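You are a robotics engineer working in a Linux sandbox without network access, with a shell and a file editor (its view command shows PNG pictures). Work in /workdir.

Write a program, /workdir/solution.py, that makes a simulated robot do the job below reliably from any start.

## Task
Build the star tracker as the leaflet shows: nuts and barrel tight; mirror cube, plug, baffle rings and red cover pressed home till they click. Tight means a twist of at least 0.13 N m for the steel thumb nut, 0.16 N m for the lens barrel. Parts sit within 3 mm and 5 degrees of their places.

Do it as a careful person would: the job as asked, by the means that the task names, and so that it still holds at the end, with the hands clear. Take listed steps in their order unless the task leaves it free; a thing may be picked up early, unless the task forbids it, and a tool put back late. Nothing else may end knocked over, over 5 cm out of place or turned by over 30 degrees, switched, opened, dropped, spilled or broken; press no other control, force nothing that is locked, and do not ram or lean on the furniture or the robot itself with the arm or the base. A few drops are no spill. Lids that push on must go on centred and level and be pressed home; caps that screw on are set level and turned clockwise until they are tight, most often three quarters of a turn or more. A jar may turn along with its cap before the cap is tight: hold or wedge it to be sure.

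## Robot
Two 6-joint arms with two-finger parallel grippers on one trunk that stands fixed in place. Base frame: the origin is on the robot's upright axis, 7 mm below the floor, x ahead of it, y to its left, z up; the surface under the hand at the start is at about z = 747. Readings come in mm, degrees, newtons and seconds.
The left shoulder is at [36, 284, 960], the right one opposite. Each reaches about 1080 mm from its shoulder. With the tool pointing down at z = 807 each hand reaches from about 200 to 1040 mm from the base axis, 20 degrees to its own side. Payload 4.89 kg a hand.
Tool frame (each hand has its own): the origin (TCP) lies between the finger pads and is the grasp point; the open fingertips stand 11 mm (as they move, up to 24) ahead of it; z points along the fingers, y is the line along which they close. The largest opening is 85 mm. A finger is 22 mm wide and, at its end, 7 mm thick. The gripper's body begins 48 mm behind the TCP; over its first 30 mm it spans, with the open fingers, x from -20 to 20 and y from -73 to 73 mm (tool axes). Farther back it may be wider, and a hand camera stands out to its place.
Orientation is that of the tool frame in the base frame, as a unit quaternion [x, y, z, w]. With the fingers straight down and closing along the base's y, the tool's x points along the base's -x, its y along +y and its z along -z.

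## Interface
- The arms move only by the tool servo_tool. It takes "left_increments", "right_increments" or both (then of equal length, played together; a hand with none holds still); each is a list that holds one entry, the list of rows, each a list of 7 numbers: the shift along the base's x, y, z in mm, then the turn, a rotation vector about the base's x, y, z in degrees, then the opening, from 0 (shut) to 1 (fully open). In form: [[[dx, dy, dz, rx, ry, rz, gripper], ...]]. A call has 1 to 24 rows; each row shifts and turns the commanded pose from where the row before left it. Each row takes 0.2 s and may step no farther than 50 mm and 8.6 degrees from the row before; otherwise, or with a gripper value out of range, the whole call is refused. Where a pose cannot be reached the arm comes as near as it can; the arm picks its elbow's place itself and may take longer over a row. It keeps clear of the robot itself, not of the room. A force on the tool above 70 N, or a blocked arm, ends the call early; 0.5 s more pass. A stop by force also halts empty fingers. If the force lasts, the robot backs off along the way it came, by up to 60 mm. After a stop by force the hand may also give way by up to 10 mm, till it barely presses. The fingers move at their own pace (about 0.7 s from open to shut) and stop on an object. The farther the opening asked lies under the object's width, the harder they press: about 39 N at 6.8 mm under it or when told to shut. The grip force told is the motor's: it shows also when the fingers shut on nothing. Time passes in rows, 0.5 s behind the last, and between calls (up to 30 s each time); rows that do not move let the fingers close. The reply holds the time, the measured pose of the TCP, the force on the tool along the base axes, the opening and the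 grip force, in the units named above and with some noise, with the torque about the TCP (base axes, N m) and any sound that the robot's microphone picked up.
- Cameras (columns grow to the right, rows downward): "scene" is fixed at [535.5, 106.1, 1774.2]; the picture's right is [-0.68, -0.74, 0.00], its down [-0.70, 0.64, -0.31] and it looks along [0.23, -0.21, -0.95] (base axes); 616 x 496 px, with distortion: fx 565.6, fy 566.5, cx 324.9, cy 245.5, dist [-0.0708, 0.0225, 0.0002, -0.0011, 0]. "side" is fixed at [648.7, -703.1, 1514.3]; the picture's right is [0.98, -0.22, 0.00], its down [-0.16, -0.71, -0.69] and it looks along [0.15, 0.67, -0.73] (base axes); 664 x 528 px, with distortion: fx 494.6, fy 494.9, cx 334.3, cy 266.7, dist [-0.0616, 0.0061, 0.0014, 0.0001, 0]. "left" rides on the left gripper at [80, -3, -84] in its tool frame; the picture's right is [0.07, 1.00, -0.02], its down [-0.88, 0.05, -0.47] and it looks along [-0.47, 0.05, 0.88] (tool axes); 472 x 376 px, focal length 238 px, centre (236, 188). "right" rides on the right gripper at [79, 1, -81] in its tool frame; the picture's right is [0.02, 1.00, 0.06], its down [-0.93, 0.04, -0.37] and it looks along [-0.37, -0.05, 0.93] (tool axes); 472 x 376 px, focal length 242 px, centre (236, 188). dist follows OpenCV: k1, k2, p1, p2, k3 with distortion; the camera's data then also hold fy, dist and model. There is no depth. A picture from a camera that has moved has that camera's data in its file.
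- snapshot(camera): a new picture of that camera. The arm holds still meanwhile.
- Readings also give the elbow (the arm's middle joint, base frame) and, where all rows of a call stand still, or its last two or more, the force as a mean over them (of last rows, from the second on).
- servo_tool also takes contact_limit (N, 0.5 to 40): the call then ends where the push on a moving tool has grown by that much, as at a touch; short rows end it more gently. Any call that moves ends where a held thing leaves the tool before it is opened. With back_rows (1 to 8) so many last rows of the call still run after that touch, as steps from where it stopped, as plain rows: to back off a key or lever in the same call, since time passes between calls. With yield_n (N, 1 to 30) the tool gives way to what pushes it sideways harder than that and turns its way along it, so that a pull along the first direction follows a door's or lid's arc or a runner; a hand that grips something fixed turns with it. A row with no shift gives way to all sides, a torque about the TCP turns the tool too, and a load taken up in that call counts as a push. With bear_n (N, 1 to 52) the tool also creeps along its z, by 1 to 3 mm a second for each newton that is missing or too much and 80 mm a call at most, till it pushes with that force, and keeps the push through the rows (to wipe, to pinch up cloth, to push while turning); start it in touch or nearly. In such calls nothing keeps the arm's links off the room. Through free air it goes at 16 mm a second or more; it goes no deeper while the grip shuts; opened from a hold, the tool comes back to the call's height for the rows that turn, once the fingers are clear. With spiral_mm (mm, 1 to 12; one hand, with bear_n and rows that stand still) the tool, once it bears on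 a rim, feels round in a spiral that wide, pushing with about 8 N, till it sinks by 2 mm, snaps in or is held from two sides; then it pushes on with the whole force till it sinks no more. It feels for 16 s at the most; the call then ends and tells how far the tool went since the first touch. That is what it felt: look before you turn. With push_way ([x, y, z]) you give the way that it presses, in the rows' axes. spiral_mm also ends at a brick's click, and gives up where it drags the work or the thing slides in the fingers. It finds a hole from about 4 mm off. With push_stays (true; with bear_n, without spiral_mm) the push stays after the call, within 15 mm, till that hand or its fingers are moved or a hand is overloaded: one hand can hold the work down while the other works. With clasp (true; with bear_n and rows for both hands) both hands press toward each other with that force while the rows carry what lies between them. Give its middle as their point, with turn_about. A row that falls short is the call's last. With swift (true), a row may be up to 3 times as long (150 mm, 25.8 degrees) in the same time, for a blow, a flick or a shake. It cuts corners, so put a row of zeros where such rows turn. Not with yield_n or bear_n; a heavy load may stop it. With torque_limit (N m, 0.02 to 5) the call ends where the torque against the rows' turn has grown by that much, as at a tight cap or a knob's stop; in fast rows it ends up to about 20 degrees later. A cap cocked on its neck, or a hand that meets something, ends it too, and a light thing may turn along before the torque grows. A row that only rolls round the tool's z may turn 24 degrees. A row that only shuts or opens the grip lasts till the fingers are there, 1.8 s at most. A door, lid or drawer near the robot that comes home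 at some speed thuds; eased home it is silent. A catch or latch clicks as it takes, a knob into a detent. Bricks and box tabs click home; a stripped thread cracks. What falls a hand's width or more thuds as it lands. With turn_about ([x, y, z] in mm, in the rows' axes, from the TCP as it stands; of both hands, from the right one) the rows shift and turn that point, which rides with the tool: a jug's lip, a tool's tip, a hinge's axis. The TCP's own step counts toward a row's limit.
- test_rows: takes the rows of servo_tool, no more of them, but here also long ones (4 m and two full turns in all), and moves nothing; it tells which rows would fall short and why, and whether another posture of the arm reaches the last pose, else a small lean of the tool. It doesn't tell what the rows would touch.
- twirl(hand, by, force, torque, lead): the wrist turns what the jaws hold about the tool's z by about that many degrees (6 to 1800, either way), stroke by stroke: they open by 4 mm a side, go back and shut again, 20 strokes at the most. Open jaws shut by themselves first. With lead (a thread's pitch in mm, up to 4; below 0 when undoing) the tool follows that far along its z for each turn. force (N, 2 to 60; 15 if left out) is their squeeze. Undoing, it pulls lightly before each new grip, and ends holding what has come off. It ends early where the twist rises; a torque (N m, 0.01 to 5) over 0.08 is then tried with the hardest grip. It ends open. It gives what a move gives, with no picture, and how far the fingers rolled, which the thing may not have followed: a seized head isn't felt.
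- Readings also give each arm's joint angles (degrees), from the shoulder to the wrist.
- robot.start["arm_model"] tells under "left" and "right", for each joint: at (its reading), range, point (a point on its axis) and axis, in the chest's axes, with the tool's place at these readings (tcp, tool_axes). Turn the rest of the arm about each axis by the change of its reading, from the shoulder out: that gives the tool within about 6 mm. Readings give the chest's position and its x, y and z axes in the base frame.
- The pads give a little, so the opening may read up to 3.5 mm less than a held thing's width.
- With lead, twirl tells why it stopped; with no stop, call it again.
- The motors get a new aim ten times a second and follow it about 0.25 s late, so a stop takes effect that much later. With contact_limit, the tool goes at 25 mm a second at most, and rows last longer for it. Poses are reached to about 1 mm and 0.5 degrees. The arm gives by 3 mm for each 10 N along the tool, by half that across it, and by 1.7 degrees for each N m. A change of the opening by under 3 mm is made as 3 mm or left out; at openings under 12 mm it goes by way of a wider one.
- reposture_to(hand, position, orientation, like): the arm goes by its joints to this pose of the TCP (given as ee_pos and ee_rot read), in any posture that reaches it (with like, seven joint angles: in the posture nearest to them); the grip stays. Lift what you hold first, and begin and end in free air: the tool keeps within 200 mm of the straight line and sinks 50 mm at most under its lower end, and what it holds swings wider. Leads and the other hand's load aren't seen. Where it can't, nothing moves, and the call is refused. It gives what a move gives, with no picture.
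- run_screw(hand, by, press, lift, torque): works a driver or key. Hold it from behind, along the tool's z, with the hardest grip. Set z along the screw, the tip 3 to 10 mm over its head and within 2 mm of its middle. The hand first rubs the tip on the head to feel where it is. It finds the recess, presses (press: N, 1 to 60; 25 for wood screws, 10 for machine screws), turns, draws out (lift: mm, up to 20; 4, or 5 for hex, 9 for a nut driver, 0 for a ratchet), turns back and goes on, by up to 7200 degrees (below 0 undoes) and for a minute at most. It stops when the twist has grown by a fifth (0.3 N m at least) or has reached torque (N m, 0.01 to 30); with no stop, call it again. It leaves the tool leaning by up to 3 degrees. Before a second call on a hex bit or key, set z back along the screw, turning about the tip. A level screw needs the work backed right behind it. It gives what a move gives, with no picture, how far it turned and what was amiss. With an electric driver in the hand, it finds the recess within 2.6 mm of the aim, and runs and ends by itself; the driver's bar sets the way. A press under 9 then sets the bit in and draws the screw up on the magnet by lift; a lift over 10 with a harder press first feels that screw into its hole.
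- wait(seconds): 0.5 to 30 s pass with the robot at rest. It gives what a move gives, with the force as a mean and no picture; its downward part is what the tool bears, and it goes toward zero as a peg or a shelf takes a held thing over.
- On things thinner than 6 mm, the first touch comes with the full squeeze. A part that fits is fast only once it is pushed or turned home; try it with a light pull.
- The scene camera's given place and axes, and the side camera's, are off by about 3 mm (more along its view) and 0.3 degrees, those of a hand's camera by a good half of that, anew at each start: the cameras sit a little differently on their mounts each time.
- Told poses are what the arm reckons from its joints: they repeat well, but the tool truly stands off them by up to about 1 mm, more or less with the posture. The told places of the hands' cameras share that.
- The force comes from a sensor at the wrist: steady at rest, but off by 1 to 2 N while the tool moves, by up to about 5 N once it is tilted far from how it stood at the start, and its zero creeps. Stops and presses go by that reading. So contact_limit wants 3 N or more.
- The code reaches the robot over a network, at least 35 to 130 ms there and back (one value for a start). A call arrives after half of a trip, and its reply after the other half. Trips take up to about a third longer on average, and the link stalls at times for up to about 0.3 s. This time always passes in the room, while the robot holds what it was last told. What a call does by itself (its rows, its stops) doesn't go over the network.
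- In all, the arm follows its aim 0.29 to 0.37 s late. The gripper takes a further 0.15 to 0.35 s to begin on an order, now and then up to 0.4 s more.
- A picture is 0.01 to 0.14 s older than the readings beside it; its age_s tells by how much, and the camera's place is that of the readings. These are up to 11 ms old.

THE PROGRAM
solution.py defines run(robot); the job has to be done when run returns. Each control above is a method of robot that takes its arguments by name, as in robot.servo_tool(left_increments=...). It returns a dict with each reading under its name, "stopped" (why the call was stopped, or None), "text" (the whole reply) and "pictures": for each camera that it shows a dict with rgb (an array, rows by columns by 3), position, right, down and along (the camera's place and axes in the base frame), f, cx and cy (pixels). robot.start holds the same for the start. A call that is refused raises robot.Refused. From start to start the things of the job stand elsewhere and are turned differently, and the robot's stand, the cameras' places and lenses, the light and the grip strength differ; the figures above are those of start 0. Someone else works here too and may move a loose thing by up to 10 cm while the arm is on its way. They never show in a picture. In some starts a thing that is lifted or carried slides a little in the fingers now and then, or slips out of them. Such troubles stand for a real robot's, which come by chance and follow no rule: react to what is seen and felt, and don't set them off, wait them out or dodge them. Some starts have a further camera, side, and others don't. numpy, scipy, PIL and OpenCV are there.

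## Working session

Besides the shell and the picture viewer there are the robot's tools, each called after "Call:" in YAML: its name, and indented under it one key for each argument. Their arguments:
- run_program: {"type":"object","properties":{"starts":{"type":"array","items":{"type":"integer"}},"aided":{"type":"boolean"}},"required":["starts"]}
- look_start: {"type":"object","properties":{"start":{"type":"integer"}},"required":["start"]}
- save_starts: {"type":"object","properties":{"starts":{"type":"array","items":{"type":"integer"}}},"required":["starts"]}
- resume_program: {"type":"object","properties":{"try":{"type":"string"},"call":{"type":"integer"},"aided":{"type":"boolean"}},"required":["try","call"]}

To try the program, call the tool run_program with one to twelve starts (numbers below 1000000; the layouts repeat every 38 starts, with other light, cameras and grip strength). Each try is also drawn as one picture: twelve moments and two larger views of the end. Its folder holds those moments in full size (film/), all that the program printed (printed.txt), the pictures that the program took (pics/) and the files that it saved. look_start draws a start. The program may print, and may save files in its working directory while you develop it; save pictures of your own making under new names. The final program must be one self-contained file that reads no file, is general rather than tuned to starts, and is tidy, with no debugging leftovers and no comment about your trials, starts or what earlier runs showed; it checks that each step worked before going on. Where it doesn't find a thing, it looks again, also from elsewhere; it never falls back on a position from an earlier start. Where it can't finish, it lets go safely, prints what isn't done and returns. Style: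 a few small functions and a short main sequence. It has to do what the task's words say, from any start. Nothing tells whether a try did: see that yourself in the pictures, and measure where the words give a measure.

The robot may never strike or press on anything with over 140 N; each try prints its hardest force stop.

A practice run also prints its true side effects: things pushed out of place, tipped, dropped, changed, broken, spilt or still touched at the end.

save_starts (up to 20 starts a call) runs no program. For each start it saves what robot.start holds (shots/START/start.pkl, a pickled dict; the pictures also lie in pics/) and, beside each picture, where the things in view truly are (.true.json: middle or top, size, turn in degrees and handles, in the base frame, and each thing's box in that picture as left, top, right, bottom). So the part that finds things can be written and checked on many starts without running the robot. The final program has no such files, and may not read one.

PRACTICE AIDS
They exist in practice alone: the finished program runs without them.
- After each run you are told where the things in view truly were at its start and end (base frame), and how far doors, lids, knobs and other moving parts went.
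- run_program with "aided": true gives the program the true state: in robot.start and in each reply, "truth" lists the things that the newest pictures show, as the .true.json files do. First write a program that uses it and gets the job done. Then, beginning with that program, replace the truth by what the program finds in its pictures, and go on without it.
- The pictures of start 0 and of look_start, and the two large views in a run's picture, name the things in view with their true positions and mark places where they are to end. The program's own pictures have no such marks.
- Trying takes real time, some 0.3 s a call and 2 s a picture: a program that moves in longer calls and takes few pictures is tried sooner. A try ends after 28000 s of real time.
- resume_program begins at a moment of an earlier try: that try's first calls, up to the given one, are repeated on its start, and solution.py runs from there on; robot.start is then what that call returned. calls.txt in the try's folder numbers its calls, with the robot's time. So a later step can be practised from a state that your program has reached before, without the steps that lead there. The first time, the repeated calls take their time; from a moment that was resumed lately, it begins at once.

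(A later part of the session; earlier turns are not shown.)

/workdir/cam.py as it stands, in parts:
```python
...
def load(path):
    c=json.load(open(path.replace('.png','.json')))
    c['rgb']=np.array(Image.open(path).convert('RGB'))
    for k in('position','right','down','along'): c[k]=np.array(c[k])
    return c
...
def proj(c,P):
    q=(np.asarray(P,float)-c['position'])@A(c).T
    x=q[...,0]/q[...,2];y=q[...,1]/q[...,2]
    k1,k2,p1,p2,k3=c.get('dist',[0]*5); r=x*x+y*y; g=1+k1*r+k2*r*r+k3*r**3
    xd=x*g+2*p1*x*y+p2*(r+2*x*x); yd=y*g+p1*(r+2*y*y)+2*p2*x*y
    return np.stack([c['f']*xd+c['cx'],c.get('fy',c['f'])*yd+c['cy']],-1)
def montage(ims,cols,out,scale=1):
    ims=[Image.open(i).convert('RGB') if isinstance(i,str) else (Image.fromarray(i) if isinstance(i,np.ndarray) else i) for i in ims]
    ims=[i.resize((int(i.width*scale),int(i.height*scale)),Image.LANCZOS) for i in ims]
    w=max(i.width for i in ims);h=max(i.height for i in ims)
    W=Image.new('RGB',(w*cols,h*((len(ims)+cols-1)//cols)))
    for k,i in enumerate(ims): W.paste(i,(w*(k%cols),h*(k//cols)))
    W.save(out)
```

View /workdir/v/a.png

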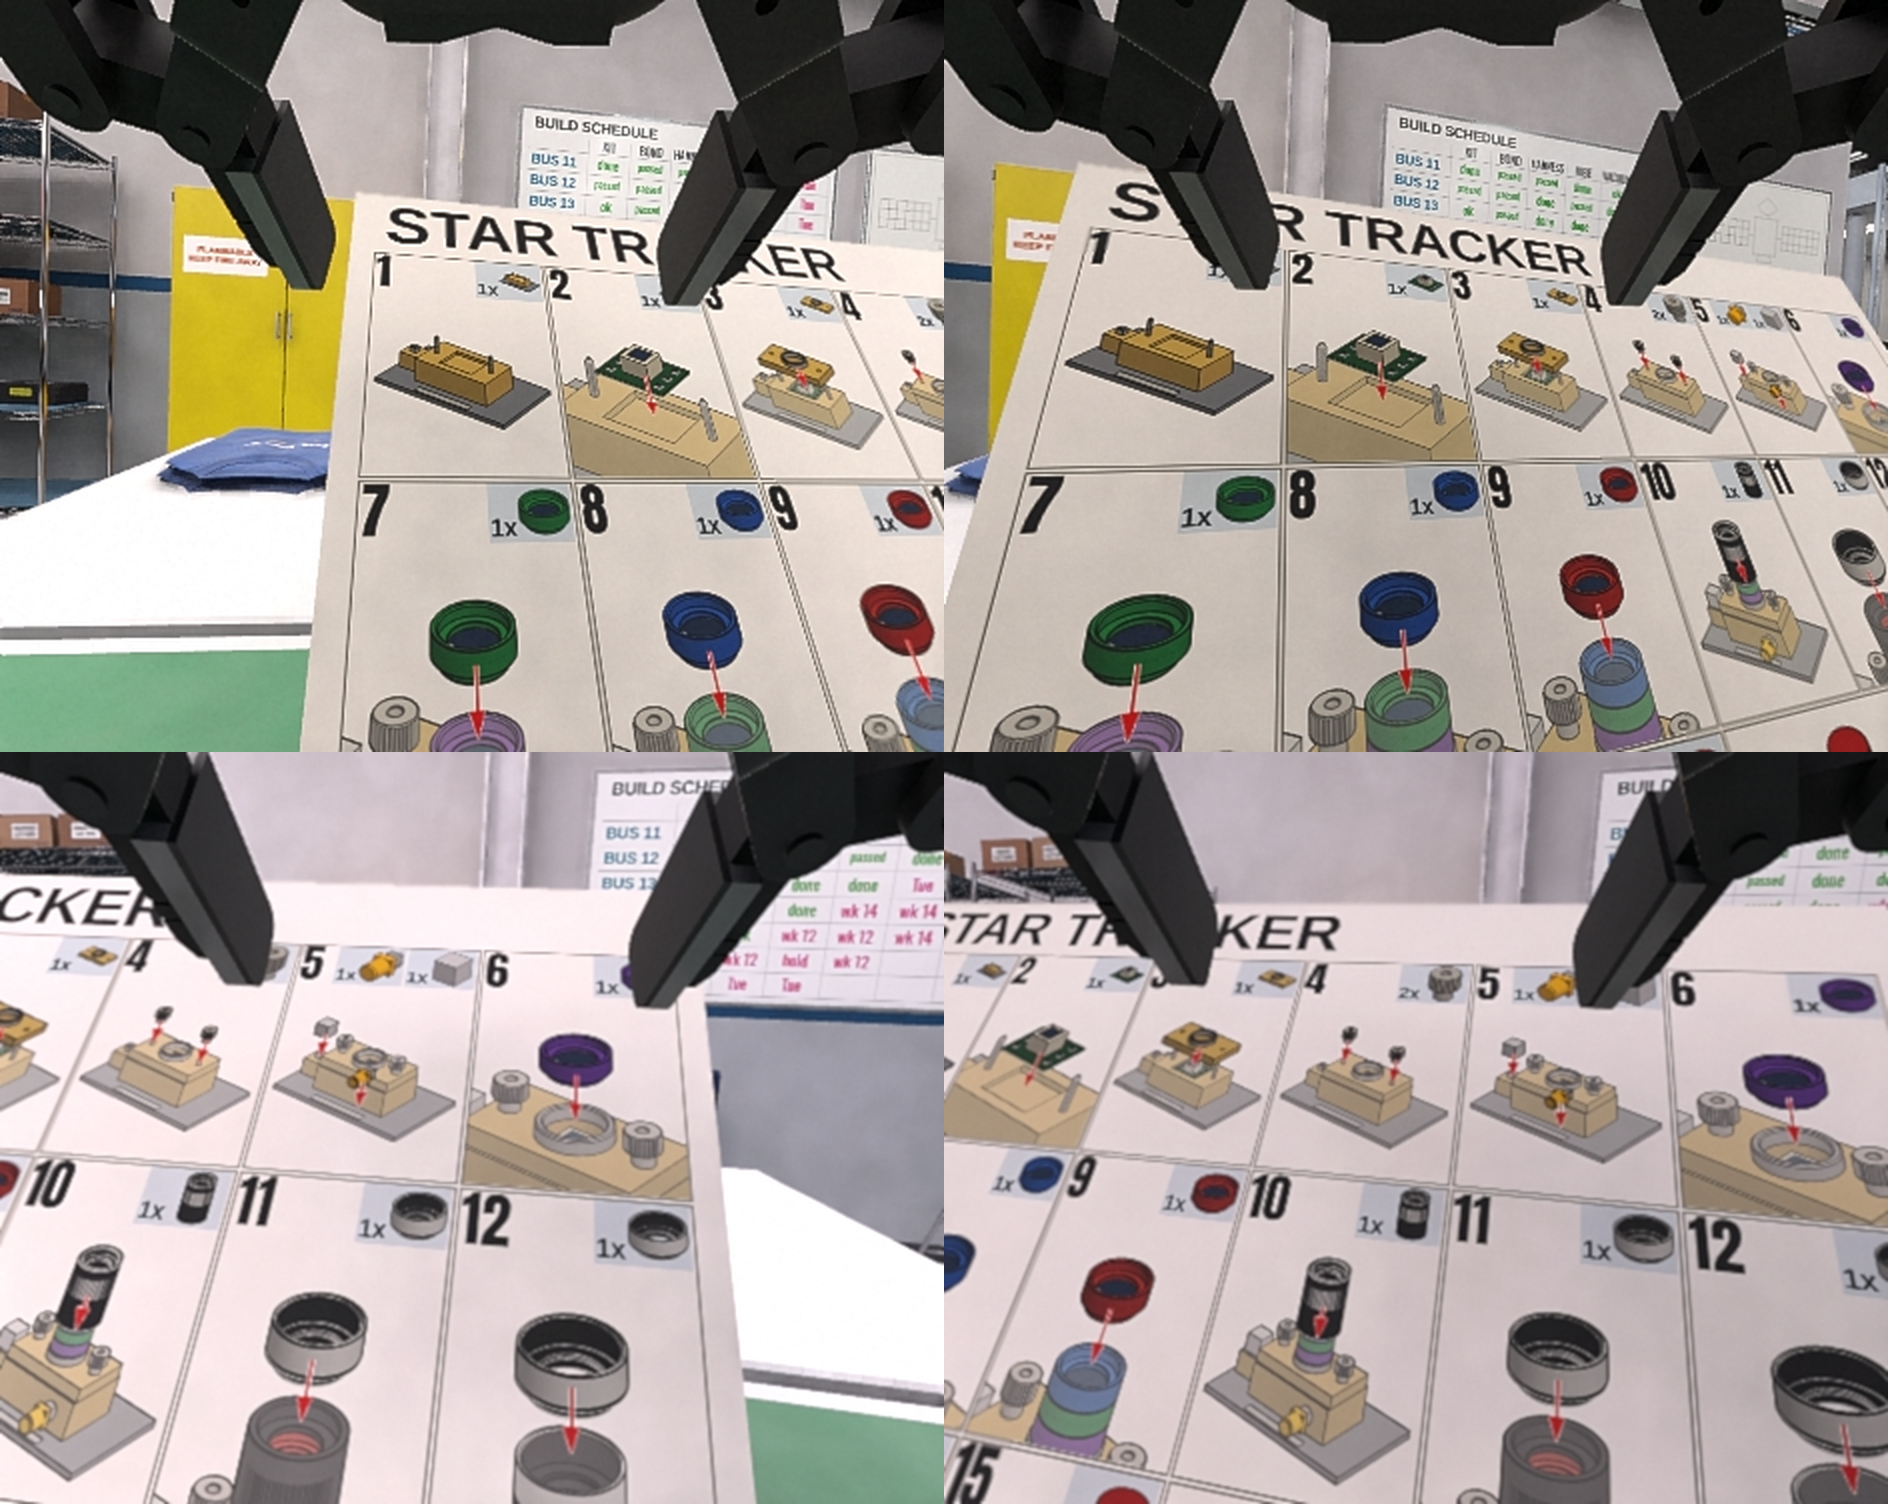

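View /workdir/v/b.png

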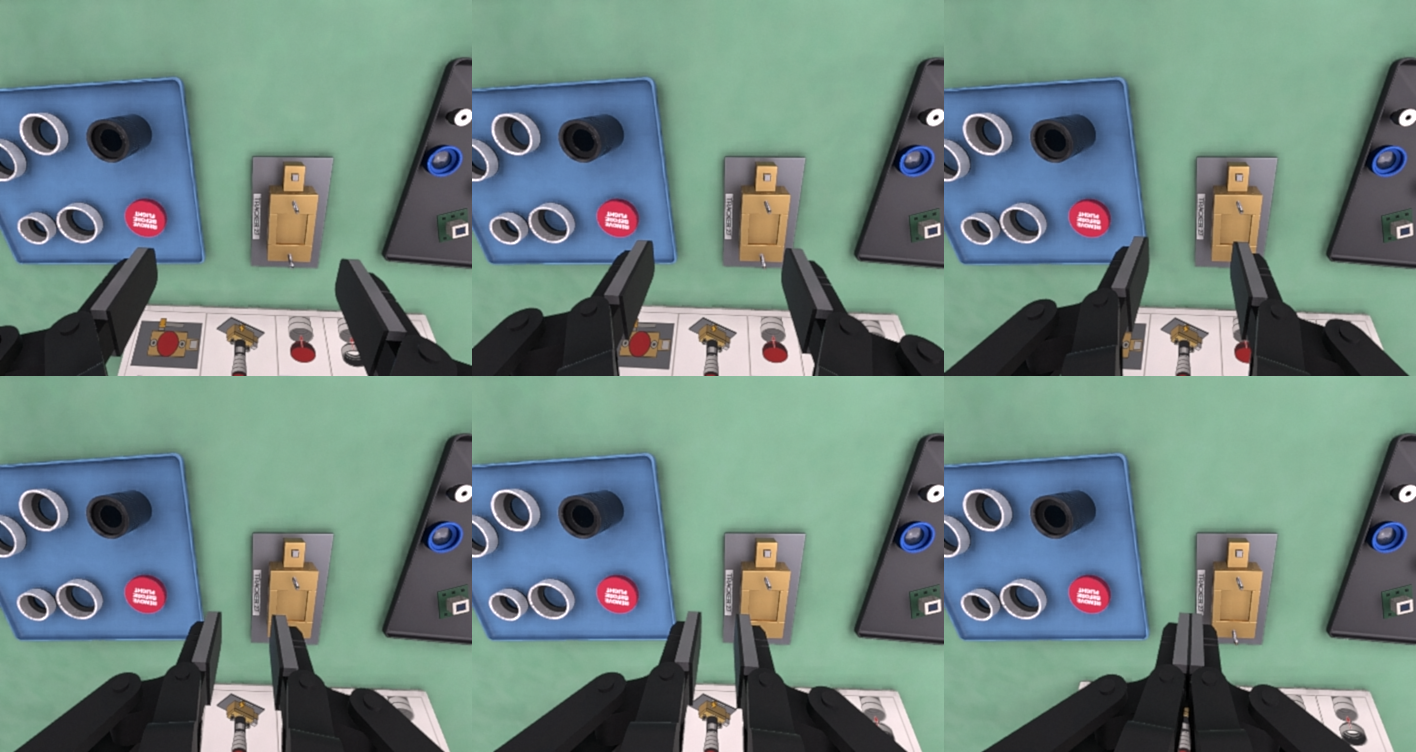

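```bash
cd /workdir; mkdir -p src
cat > src/a_motion.py <<'E'
"""Builds the star tracker with two arms, guided by the hand cameras and by touch."""
import itertools

import cv2
import numpy as np
from scipy import ndimage
from scipy.optimize import least_squares
from scipy.spatial.transform import Rotation as Rot

UP = np.array([0.0, 0.0, 1.0])
DOWN = Rot.from_quat([0, 1, 0, 0])
FULL_OPENING = 85.0


class Trouble(Exception):
    """A step did not work."""


def wrap(angle, period=360.0):
    return (angle + period / 2) % period - period / 2


def turn(yaw):
    return Rot.from_euler("z", yaw, degrees=True)


def heading(yaw):
    return np.array([np.cos(np.radians(yaw)), np.sin(np.radians(yaw)), 0.0])


def tool(yaw, pitch=0.0):
    """Fingers down and camera behind the heading `yaw`; pitch swings the fingers forward."""
    return turn(yaw) * Rot.from_euler("y", -pitch, degrees=True) * DOWN


def tip_lead(opening):
    """How far the fingertips stand ahead of the TCP."""
    return float(np.interp(opening, [0, 17, 34, 51, 68, 85], [23.8, 24.1, 23.0, 20.9, 16.7, 11.0]))


class Arm:
    """One arm, moved by absolute poses."""

    def __init__(self, robot, name):
        self.robot, self.name, self.reply = robot, name, robot.start
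        model = robot.start["arm_model"][name]
        joints = np.array(model["point"] + [model["tcp"]])
        self.shoulder = joints[0] + robot.start["chest position"]
        across = np.array(model["axis"][1])
        self.side_step = (joints[5] - joints[0]) @ across
        self.wrist, self.hand = np.linalg.norm(np.diff(joints[5:], axis=0), axis=1)
        links = np.diff(joints[2:5], axis=0)
        self.length = np.linalg.norm(links - np.outer(links @ across, across), axis=1).sum()
        self.opening = FULL_OPENING
        self.aim_pos, self.aim_rot = self.pos, self.rot

    pos = property(lambda self: np.array(self.reply[self.name + "_ee_pos"]))
    rot = property(lambda self: Rot.from_quat(self.reply[self.name + "_ee_rot"]))
    force = property(lambda self: np.array(self.reply[self.name + "_ft_force"]))
    width = property(lambda self: self.reply[self.name + "_grip_width"])

    def posture(self, pos, rot):
        """The arm's spare reach (mm), its bearing and the wrist's roll (degrees) at a pose."""
        x, _, z = rot.as_matrix().T
        wrist = pos - self.hand * z - self.shoulder
        bearing = np.degrees(np.arctan2(wrist[1], wrist[0])
                             - np.arcsin(self.side_step / np.hypot(*wrist[:2])))
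        ahead = np.cross(z, heading(bearing + 90))
        ahead /= np.linalg.norm(ahead)
        end = wrist - self.wrist * ahead
        roll = np.degrees(np.arctan2(np.cross(ahead, x) @ z, -ahead @ x))
        return self.length - np.hypot(end @ heading(bearing), end[2]), bearing, roll

    def reaches(self, pos, rot, spare=8.0):
        room, _, roll = self.posture(np.asarray(pos, float), rot)
        return room >= spare and abs(roll) < 168

    def lean_and_yaw(self, pos, rot):
        """Splits an orientation into a lean and a yaw within the wrist's range."""
        lean = Rot.align_vectors([rot.apply(UP)], [-UP])[0]
        yaw = (lean.inv() * rot * DOWN.inv()).as_rotvec(degrees=True)[2]
        bearing = self.posture(pos, rot)[1]
        return np.r_[lean.as_rotvec(degrees=True), bearing + wrap(yaw - bearing)]

    def rows_to(self, pos, rot=None, step=40.0, swing=8.0):
        """Rows from the commanded pose to another, which becomes the commanded pose."""
        pos, rot = np.array(pos, float), self.aim_rot if rot is None else rot
        first, last = self.lean_and_yaw(self.aim_pos, self.aim_rot), self.lean_and_yaw(pos, rot)
        angle = np.linalg.norm((last - first)[:3]) + abs(last[3] - first[3])
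        count = int(max(np.linalg.norm(pos - self.aim_pos) / step, angle / swing)) + 1
        rows, before = [], self.aim_rot
        for way in np.linspace(first, last, count + 1)[1:]:
            now = Rot.from_rotvec(way[:3], degrees=True) * tool(way[3])
            rows.append([*(pos - self.aim_pos) / count, *(now * before.inv()).as_rotvec(degrees=True)])
            before = now
        self.aim_pos, self.aim_rot = pos, rot
        return rows

    def play(self, rows, **options):
        rows = [[float(v) for v in row] + [self.opening / FULL_OPENING] for row in rows]
        for i in range(0, len(rows), 24):
            self.reply = self.robot.servo_tool(**{self.name + "_increments": [rows[i:i + 24]]}, **options)
            if self.reply["stopped"]:
                break
        return self.reply["stopped"]

    def move(self, pos, rot=None, step=40.0):
        stopped = self.play(self.rows_to(pos, rot, step))
        if stopped or np.linalg.norm(self.pos - pos) > 6:
            self.aim_pos, self.aim_rot = self.pos, self.rot
            raise Trouble(f"the {self.name} arm fell short of {np.round(pos)}: {stopped}")

    def jaws(self, opening):
        self.opening = float(np.clip(opening, 0, FULL_OPENING))
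        self.play([[0] * 6])

    def look(self):
        return self.robot.snapshot(camera=self.name)["pictures"][self.name]
E
cat > exp.py <<'E'

def truth(robot,name):
    return [t for t in robot.start['truth'] if t['name']==name][0]

def view_at(arm,target,yaw,elev,dist):
    R=tool(yaw,90-elev-25)
    cam=np.array(target)-dist*R.apply([-0.25,0,0.968])
    p=cam-R.apply([80,0,-82])
    if p[2]<target[2]+35 or not arm.reaches(p,R): print('skip',target,yaw,elev); return
    arm.move(arm.aim_pos*[1,1,0]+[0,0,max(880,arm.aim_pos[2])])
    arm.move(p*[1,1,0]+[0,0,max(880,p[2])],R); arm.move(p,R); arm.look()
    print(arm.name,target,yaw,elev,arm.pos,arm.reply[arm.name+'_ee_rot'],arm.reply[arm.name+'_joint angles'],np.round(arm.posture(p,R),1))

def run(robot):
    L,R=Arm(robot,'left'),Arm(robot,'right')
    h=truth(robot,'tracker housing'); c=np.array(h['centre'])
    R.move([450,-550,1000]); 
    for a,park in ((L,[450,550,1000]),(R,[450,-550,1000])):
        for yaw,elev in ((-148,65),(-100,50),(-58,65),(-10,75),(32,45),(80,65),(122,65)):
            view_at(a,c+[0,0,15],yaw,elev,155)
        if a is L:
            for n in ('steel thumb nut','mirror cube','purple lens cell','detector board','lens mount'):
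                t=np.array(truth(robot,n)['centre'])
                for yaw,elev in ((-70,55),(0,35),(70,55)):
                    try: view_at(a,t,yaw,elev,140)
                    except Trouble as e: print(e)
        else:
            for n in ('lens barrel','baffle cover','largest baffle ring'):
                t=np.array(truth(robot,n)['centre']); t[2]=790
                for yaw,elev in ((-70,55),(0,35),(70,55)):
                    try: view_at(a,t,yaw,elev,140)
                    except Trouble as e: print(e)
        a.move(a.aim_pos+[-30,0,60]); a.move(park,tool(0))
    robot.snapshot(camera='scene')
    z0=h['foot_top_z'][0]
    L.opening=70
    L.move([c[0],c[1],z0+120],tool(h['yaw'])); L.move([c[0],c[1],z0+35]); L.jaws(0); print(L.width,L.reply['left_gripper_force'])
    L.move([c[0],c[1],z0+65],step=10); print(L.force,L.reply['left_ft_torque']); L.look()
    L.move([c[0]+70,c[1]-40,z0+65],tool(180),step=10); L.look()
    L.move([c[0]+70,c[1]-40,z0+35],step=5); L.jaws(70); L.move([c[0]+70,c[1]-40,z0+120]); L.move([450,550,1000],tool(0))
E
cat src/a_motion.py exp.py > solution.py
python3 - <<'E'
import json,glob,pickle,numpy as np,types
exec(open('/workdir/src/a_motion.py').read())
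for s in range(38):
    T={}
    for f in glob.glob(f'/workdir/shots/{s}/pics/*.true.json'):
        for t in json.load(open(f))['things']: T[t['name']+str(t['centre'])]=t
    r=types.SimpleNamespace(start=pickle.load(open(f'/workdir/shots/{s}/start.pkl','rb')))
    L,R=Arm(r,'left'),Arm(r,'right')
    out=[]
    for t in T.values():
        p=np.array(t['centre'])+[0,0,50]
        a,b=L.posture(p,tool(0))[0],R.posture(p,tool(0))[0]
        if max(a,b)<15: out.append((t['name'],round(a),round(b)))
        if t['tilt']: out.append(('TILT',t['name'],t['tilt']))
    print(s,out)
print(L.length,L.side_step,L.wrist,L.hand,L.shoulder,R.side_step)
E
```

```text
0 []
1 []
2 []
3 []
4 []
5 []
6 []
7 []
8 [('detector board', -37, -58), ('lens mount', 14, -151)]
9 []
10 []
11 []
12 [('baffle cover', -46, 9)]
13 []
14 []
15 [('detector board', 12, -143), ('lens mount', 12, -219)]
16 []
17 []
18 [('detector board', -86, -83), ('lens mount', 3, -96), ('blue lens cell', -16, 5)]
19 []
20 []
21 []
22 []
23 [('lens mount', 12, -83)]
24 []
25 []
26 []
27 []
28 []
29 []
30 []
31 []
32 [('smallest baffle ring', -167, 5)]
33 []
34 []
35 [('smallest baffle ring', -127, -2), ('small baffle ring', 10, -56), ('large baffle ring', -63, -15)]
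36 []
37 []
816.9462694604617 -133.97382000000002 141.38776467573143 142.00003521126322 [ 60.  420.  960.1] 134.0334
```

Call:
run_program:
  starts: [1]
  aided: true

```text
start 1: the program ran to its end; ended at 234 s after 167 calls; force stops 0; side effects: none; picture: runs/005_start1/film.png
truly, at the start (base frame, mm): tracker housing middle [711.0, 7.0, 780.0], turned -58.0 degrees; detector board middle [879.0, 141.0, 760.0], turned 67.0 degrees; lens mount middle [922.0, 232.0, 763.0], turned -132.0 degrees; purple lens cell middle [835.0, 267.0, 761.0], turned -152.0 degrees; green lens cell middle [885.0, 291.0, 761.0], turned 102.0 degrees; blue lens cell middle [823.0, 221.0, 761.0], turned -93.0 degrees; red lens cell middle [792.0, 163.0, 761.0], turned 136.0 degrees; steel thumb nut middle [741.0, 181.0, 762.0], turned -172.0 degrees; steel thumb nut middle [741.0, 218.0, 762.0], turned 130.0 degrees; lens barrel middle [701.0, -219.0, 783.0], turned 23.0 degrees; smallest baffle ring middle [655.0, -263.0, 764.0], turned 2.0 degrees; small baffle ring middle [752.0, -402.0, 764.0], turned -124.0 degrees; large baffle ring middle [747.0, -320.0, 764.0], turned -156.0 degrees; largest baffle ring middle [776.0, -240.0, 764.0], turned -131.0 degrees; baffle cover middle [599.0, -358.0, 761.0], turned 3.0 degrees; mirror cube middle [764.0, 280.0, 762.0], turned -176.0 degrees
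truly, at the end (base frame, mm): tracker housing middle [779.0, -33.0, 780.0], turned -180.0 degrees; detector board middle [879.0, 141.0, 760.0], turned 67.0 degrees; lens mount middle [922.0, 232.0, 763.0], turned -132.0 degrees; purple lens cell middle [835.0, 267.0, 761.0], turned -152.0 degrees; green lens cell middle [885.0, 291.0, 761.0], turned 102.0 degrees; blue lens cell middle [823.0, 221.0, 761.0], turned -93.0 degrees; red lens cell middle [792.0, 163.0, 761.0], turned 136.0 degrees; steel thumb nut middle [741.0, 181.0, 762.0], turned -172.0 degrees; steel thumb nut middle [741.0, 218.0, 762.0], turned 130.0 degrees; lens barrel middle [701.0, -219.0, 783.0], turned 23.0 degrees; smallest baffle ring middle [655.0, -263.0, 764.0], turned 2.0 degrees; small baffle ring middle [752.0, -402.0, 764.0], turned -124.0 degrees; large baffle ring middle [747.0, -320.0, 764.0], turned -156.0 degrees; largest baffle ring middle [776.0, -240.0, 764.0], turned -131.0 degrees; baffle cover middle [599.0, -358.0, 761.0], turned 3.0 degrees; mirror cube middle [764.0, 280.0, 762.0], turned -176.0 degrees
.3 832.6] [0.003, 0.966, 0.002, 0.258] [4.2, 54.9, 0.0, 67.9, 152.6, 92.3, 3.2] [121.6  -3.8   3.3]
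left [922. 232. 763.] 70 55 [932.1 263.9 824.7] [-0.571, 0.816, 0.05, 0.071] [4.1, 65.3, 0.0, 36.4, 104.4, 99.6, 73.9] [84.9 -2.9 72.7]
skip [711.   7. 795.] -148 65
right [711.   7. 795.] -100 50 [707.5 -15.6 872. ] [0.76, 0.636, -0.101, 0.084] [25.8, 49.4, 0.0, 57.7, 98.0, 102.2, 126.9] [ 176.    24.3 -125.2]
right [711.   7. 795.] -58 65 [733.2 -27.8 863.8] [0.486, 0.874, 0.002, 0.001] [20.3, 45.9, 0.0, 66.7, 112.7, 90.0, 78.4] [189.7  20.3 -78.3]
right [711.   7. 795.] -10 75 [762.9  -2.6 855.9] [0.088, 0.992, 0.008, -0.085] [19.8, 57.0, 0.0, 45.1, 93.6, 85.1, 29.5] [129.   20.4 -30. ]
right [711.   7. 795.] 32 45 [724.5  15.  873. ] [-0.271, 0.947, 0.047, 0.168] [22.5, 40.7, 0.0, 82.7, 143.3, 86.9, -8.9] [216.8  23.    8.5]
right [711.   7. 795.] 80 65 [718.3  46.5 863.6] [-0.642, 0.767, 0.002, 0.001] [25.7, 49.9, 0.0, 59.3, 109.2, 89.8, -54.2] [160.7  25.8  54.2]
right [711.   7. 795.] 122 65 [689.2  41.6 863.4] [0.874, -0.486, -0.001, -0.001] [26.3, 46.1, 0.0, 66.2, 112.3, 89.8, -95.5] [187.9  26.4  95.6]
right [ 701. -219.  790.] -70 55 [ 712.9 -252.3  851.4] [0.571, 0.816, -0.05, 0.073] [6.5, 34.0, 0.0, 91.4, 127.8, 99.9, 76.3] [299.    5.  -74.8]
right [ 701. -219.  790.] 0 35 [ 712.6 -219.4  859.1] [0.0, 0.966, -0.002, 0.259] [7.1, 31.1, 0.0, 110.0, 170.9, 93.8, 6.1] [336.1   6.5  -5.6]
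right [ 701. -219.  790.] 70 55 [ 713.  -186.9  851.1] [-0.571, 0.817, 0.049, 0.072] [5.3, 33.9, 0.0, 92.2, 130.5, 81.0, -64.3] [292.9   6.7  62.9]
right [ 599. -358.  790.] -70 55 [ 610.5 -391.1  850.6] [0.571, 0.816, -0.049, 0.073] [-7.1, 20.3, 0.0, 115.0, 140.0, 98.9, 62.5] [429.2  -8.7 -60.9]
right [ 599. -358.  790.] 0 35 [ 611.1 -358.9  859.5] [0.001, 0.965, 0.0, 0.261] [-9.9, 18.8, 0.0, 132.5, 181.1, 85.1, -8.4] [471.3  -8.7   7.6]
right [ 599. -358.  790.] 70 55 [ 610.7 -326.3  850.9] [-0.571, 0.816, 0.052, 0.071] [-8.7, 19.6, 0.0, 114.8, 136.3, 80.0, -78.4] [427.   -6.6  76.4]
right [ 776. -240.  790.] -70 55 [ 786.4 -274.6  851.1] [0.572, 0.816, -0.047, 0.072] [4.0, 41.5, 0.0, 78.1, 122.7, 99.5, 73.8] [230.7   2.9 -72.6]
right [ 776. -240.  790.] 0 35 [ 786.8 -241.7  859.3] [-0.001, 0.966, -0.001, 0.259] [4.2, 37.1, 0.0, 98.6, 165.6, 92.1, 3.5] [269.4   4.   -3.5]
right [ 776. -240.  790.] 70 55 [ 786.5 -209.   850.6] [-0.569, 0.817, 0.05, 0.072] [3.0, 41.4, 0.0, 78.7, 124.1, 80.7, -66.4] [225.8   4.4  65.3]
53.6 40.9
[ 0.5  0.6 -6.1] [-0.07, 0.06, 0.01]
```

```bash
cd /workdir; python3 - <<'E'
s=open('src/a_motion.py').read()
s=s.replace("""        self.wrist, self.hand = np.linalg.norm(np.diff(joints[5:], axis=0), axis=1)
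""","""        self.wrist, self.hand = np.abs(np.array(model["axis"][5:]) @ (joints[7] - joints[5]))
""")
open('src/a_motion.py','w').write(s)
import json,glob,pickle,numpy as np,types
exec(s)
for s in range(38):
    T={}
    for f in glob.glob(f'/workdir/shots/{s}/pics/*.true.json'):
        for t in json.load(open(f))['things']: T[t['name']+str(t['centre'])]=t
    r=types.SimpleNamespace(start=pickle.load(open(f'/workdir/shots/{s}/start.pkl','rb')))
    L,R=Arm(r,'left'),Arm(r,'right')
    out=[]
    for t in T.values():
        p=np.array(t['centre'])+[0,0,50]
        a,b=L.posture(p,tool(0))[0],R.posture(p,tool(0))[0]
        if max(a,b)<12: out.append((t['name'][:12],round(a),round(b)))
    if out: print(s,out)
from cam import *
fs=sorted(glob.glob('runs/005_start1/pics/*_[lr]*.png'))[2:]
ims=[]
for f in fs:
    im=Image.open(f).crop((136,50,336,210)).rotate(180)
    ims.append(im)
print([f[-14:] for f in fs])
montage(ims,7,'v/a.png',1.4)
E
```

```text
3 [('detector boa', -2, -83), ('lens mount', 8, -161)]
5 [('small baffle', -240, -8)]
7 [('large baffle', -83, 7)]
8 [('detector boa', -82, -102), ('lens mount', -30, -195), ('blue lens ce', 10, -35)]
10 [('lens mount', 9, -61)]
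11 [('tracker hous', 5, -34)]
12 [('baffle cover', -91, -36)]
13 [('detector boa', -12, -100), ('lens mount', -29, -194)]
15 [('detector boa', -33, -187), ('lens mount', -33, -264)]
18 [('detector boa', -130, -127), ('lens mount', -42, -140), ('blue lens ce', -61, -39), ('red lens cel', -24, -58)]
20 [('detector boa', -3, -192), ('lens mount', 3, -269)]
21 [('smallest baf', -140, -3), ('small baffle', 10, 9), ('large baffle', -78, 7)]
23 [('lens mount', -33, -128)]
24 [('lens mount', -19, -124)]
27 [('tracker hous', -20, 8), ('detector boa', 5, -116)]
31 [('detector boa', -75, -27), ('lens mount', -15, -93)]
32 [('smallest baf', -212, -41), ('large baffle', -35, 1), ('baffle cover', -119, -8)]
33 [('detector boa', 6, -181), ('lens mount', -11, -299)]
35 [('smallest baf', -171, -47), ('small baffle', -35, -100), ('large baffle', -108, -60)]
36 [('tracker hous', -22, 4), ('large baffle', -183, 11)]
['s/006_left.png', 's/010_left.png', 's/015_left.png', 's/020_left.png', 's/025_left.png', 's/029_left.png', 's/034_left.png', 's/040_left.png', 's/045_left.png', 's/050_left.png', 's/055_left.png', 's/060_left.png', 's/065_left.png', 's/070_left.png', 's/075_left.png', 's/080_left.png', 's/085_left.png', 's/090_left.png', 's/095_left.png', 's/100_left.png', 's/105_left.png', 's/109_left.png', '/117_right.png', '/121_right.png', '/126_right.png', '/130_right.png', '/135_right.png', '/139_right.png', '/145_right.png', '/149_right.png', '/154_right.png', '/158_right.png', '/163_right.png', '/167_right.png', '/172_right.png', '/176_right.png', '/181_right.png', 's/189_left.png', 's/192_left.png']
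```

View /workdir/v/a.png

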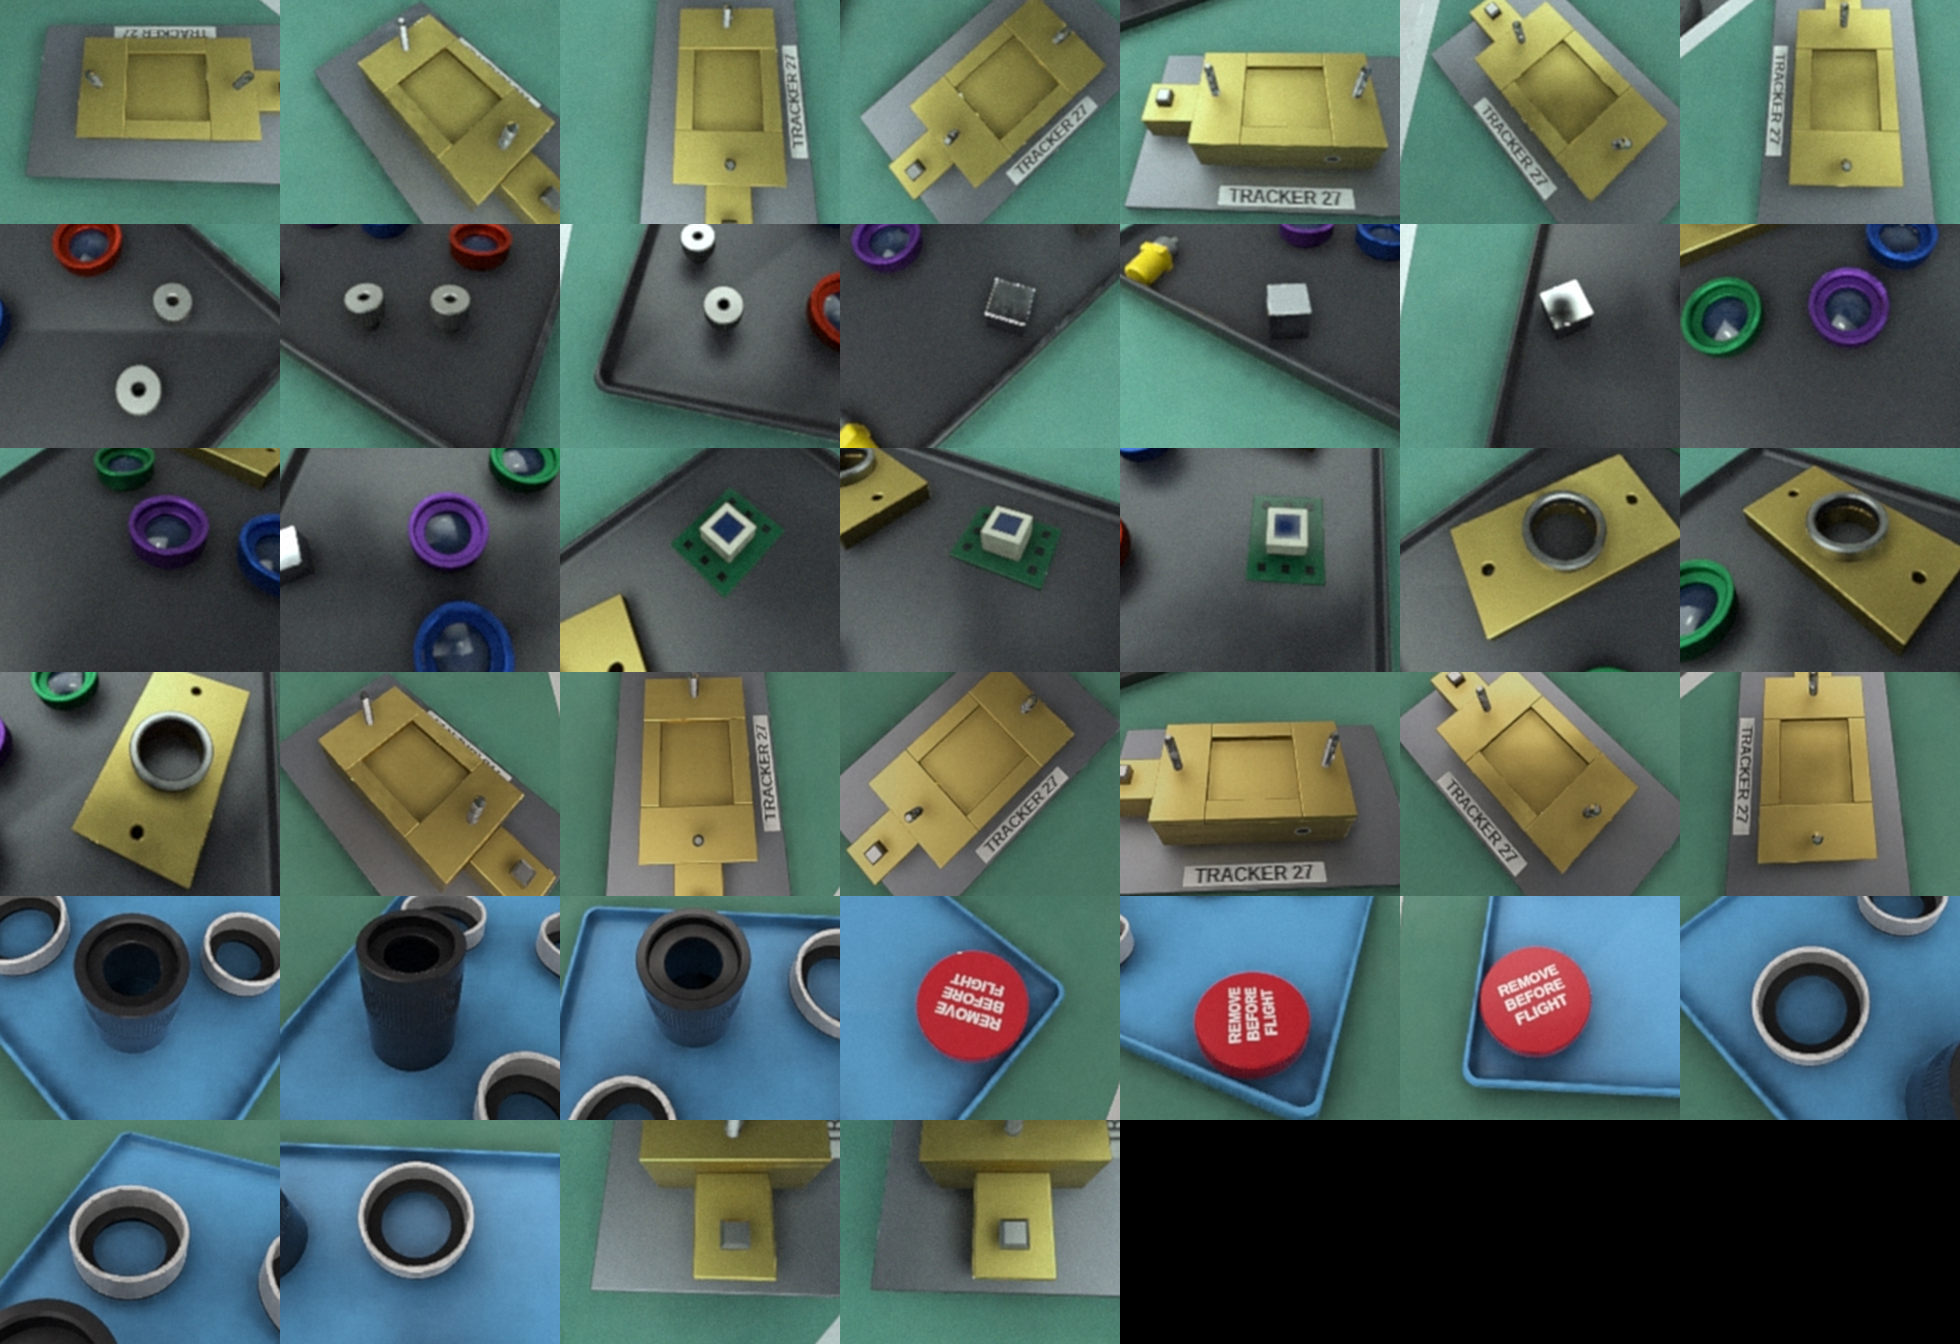

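```bash
cd /workdir; cat > meas.py <<'E'
from cam import *
from scipy.spatial.transform import Rotation as Rot
def ortho(c,o,ex,ey,w,h,k,s=1,grid=10):
    u,v=np.meshgrid((np.arange(int(w*k))-w*k/2)/k,-(np.arange(int(h*k))-h*k/2)/k)
    P=np.array(o)+s*(u[...,None]*np.array(ex)+v[...,None]*np.array(ey))
    uv=proj(c,P).astype(np.float32)
    im=cv2.remap(c['rgb'],uv[...,0],uv[...,1],cv2.INTER_CUBIC)
    for a in range(-200,200,grid):
        for b in range(-200,200,grid):
            cv2.circle(im,(int(w*k/2+a*k),int(h*k/2+b*k)),2 if a==0 or b==0 else 1,(255,0,255),-1)
    return im
def ax(y): return Rot.from_euler('z',y,degrees=True).as_matrix().T
if __name__=='__main__':
    P='runs/005_start1/pics/'; s=0.955
    ex,ey,ez=ax(-58); o=np.array([711,7,749.])
    ims=[ortho(load(P+'006_left.png'),o+ez*36*s,ex,ey,190,110,5,s),ortho(load(P+'130_right.png'),o+ez*36*s,ex,ey,190,110,5,s),
     ortho(load(P+'130_right.png'),o+ez*30*s-ey*28*s,ex,ez,190,110,5,s),ortho(load(P+'025_left.png'),o+ez*30*s,ex,ez,190,110,5,s)]
    montage(ims,2,'v/a.png')
E
python3 meas.py
```

```text
(no output)
```

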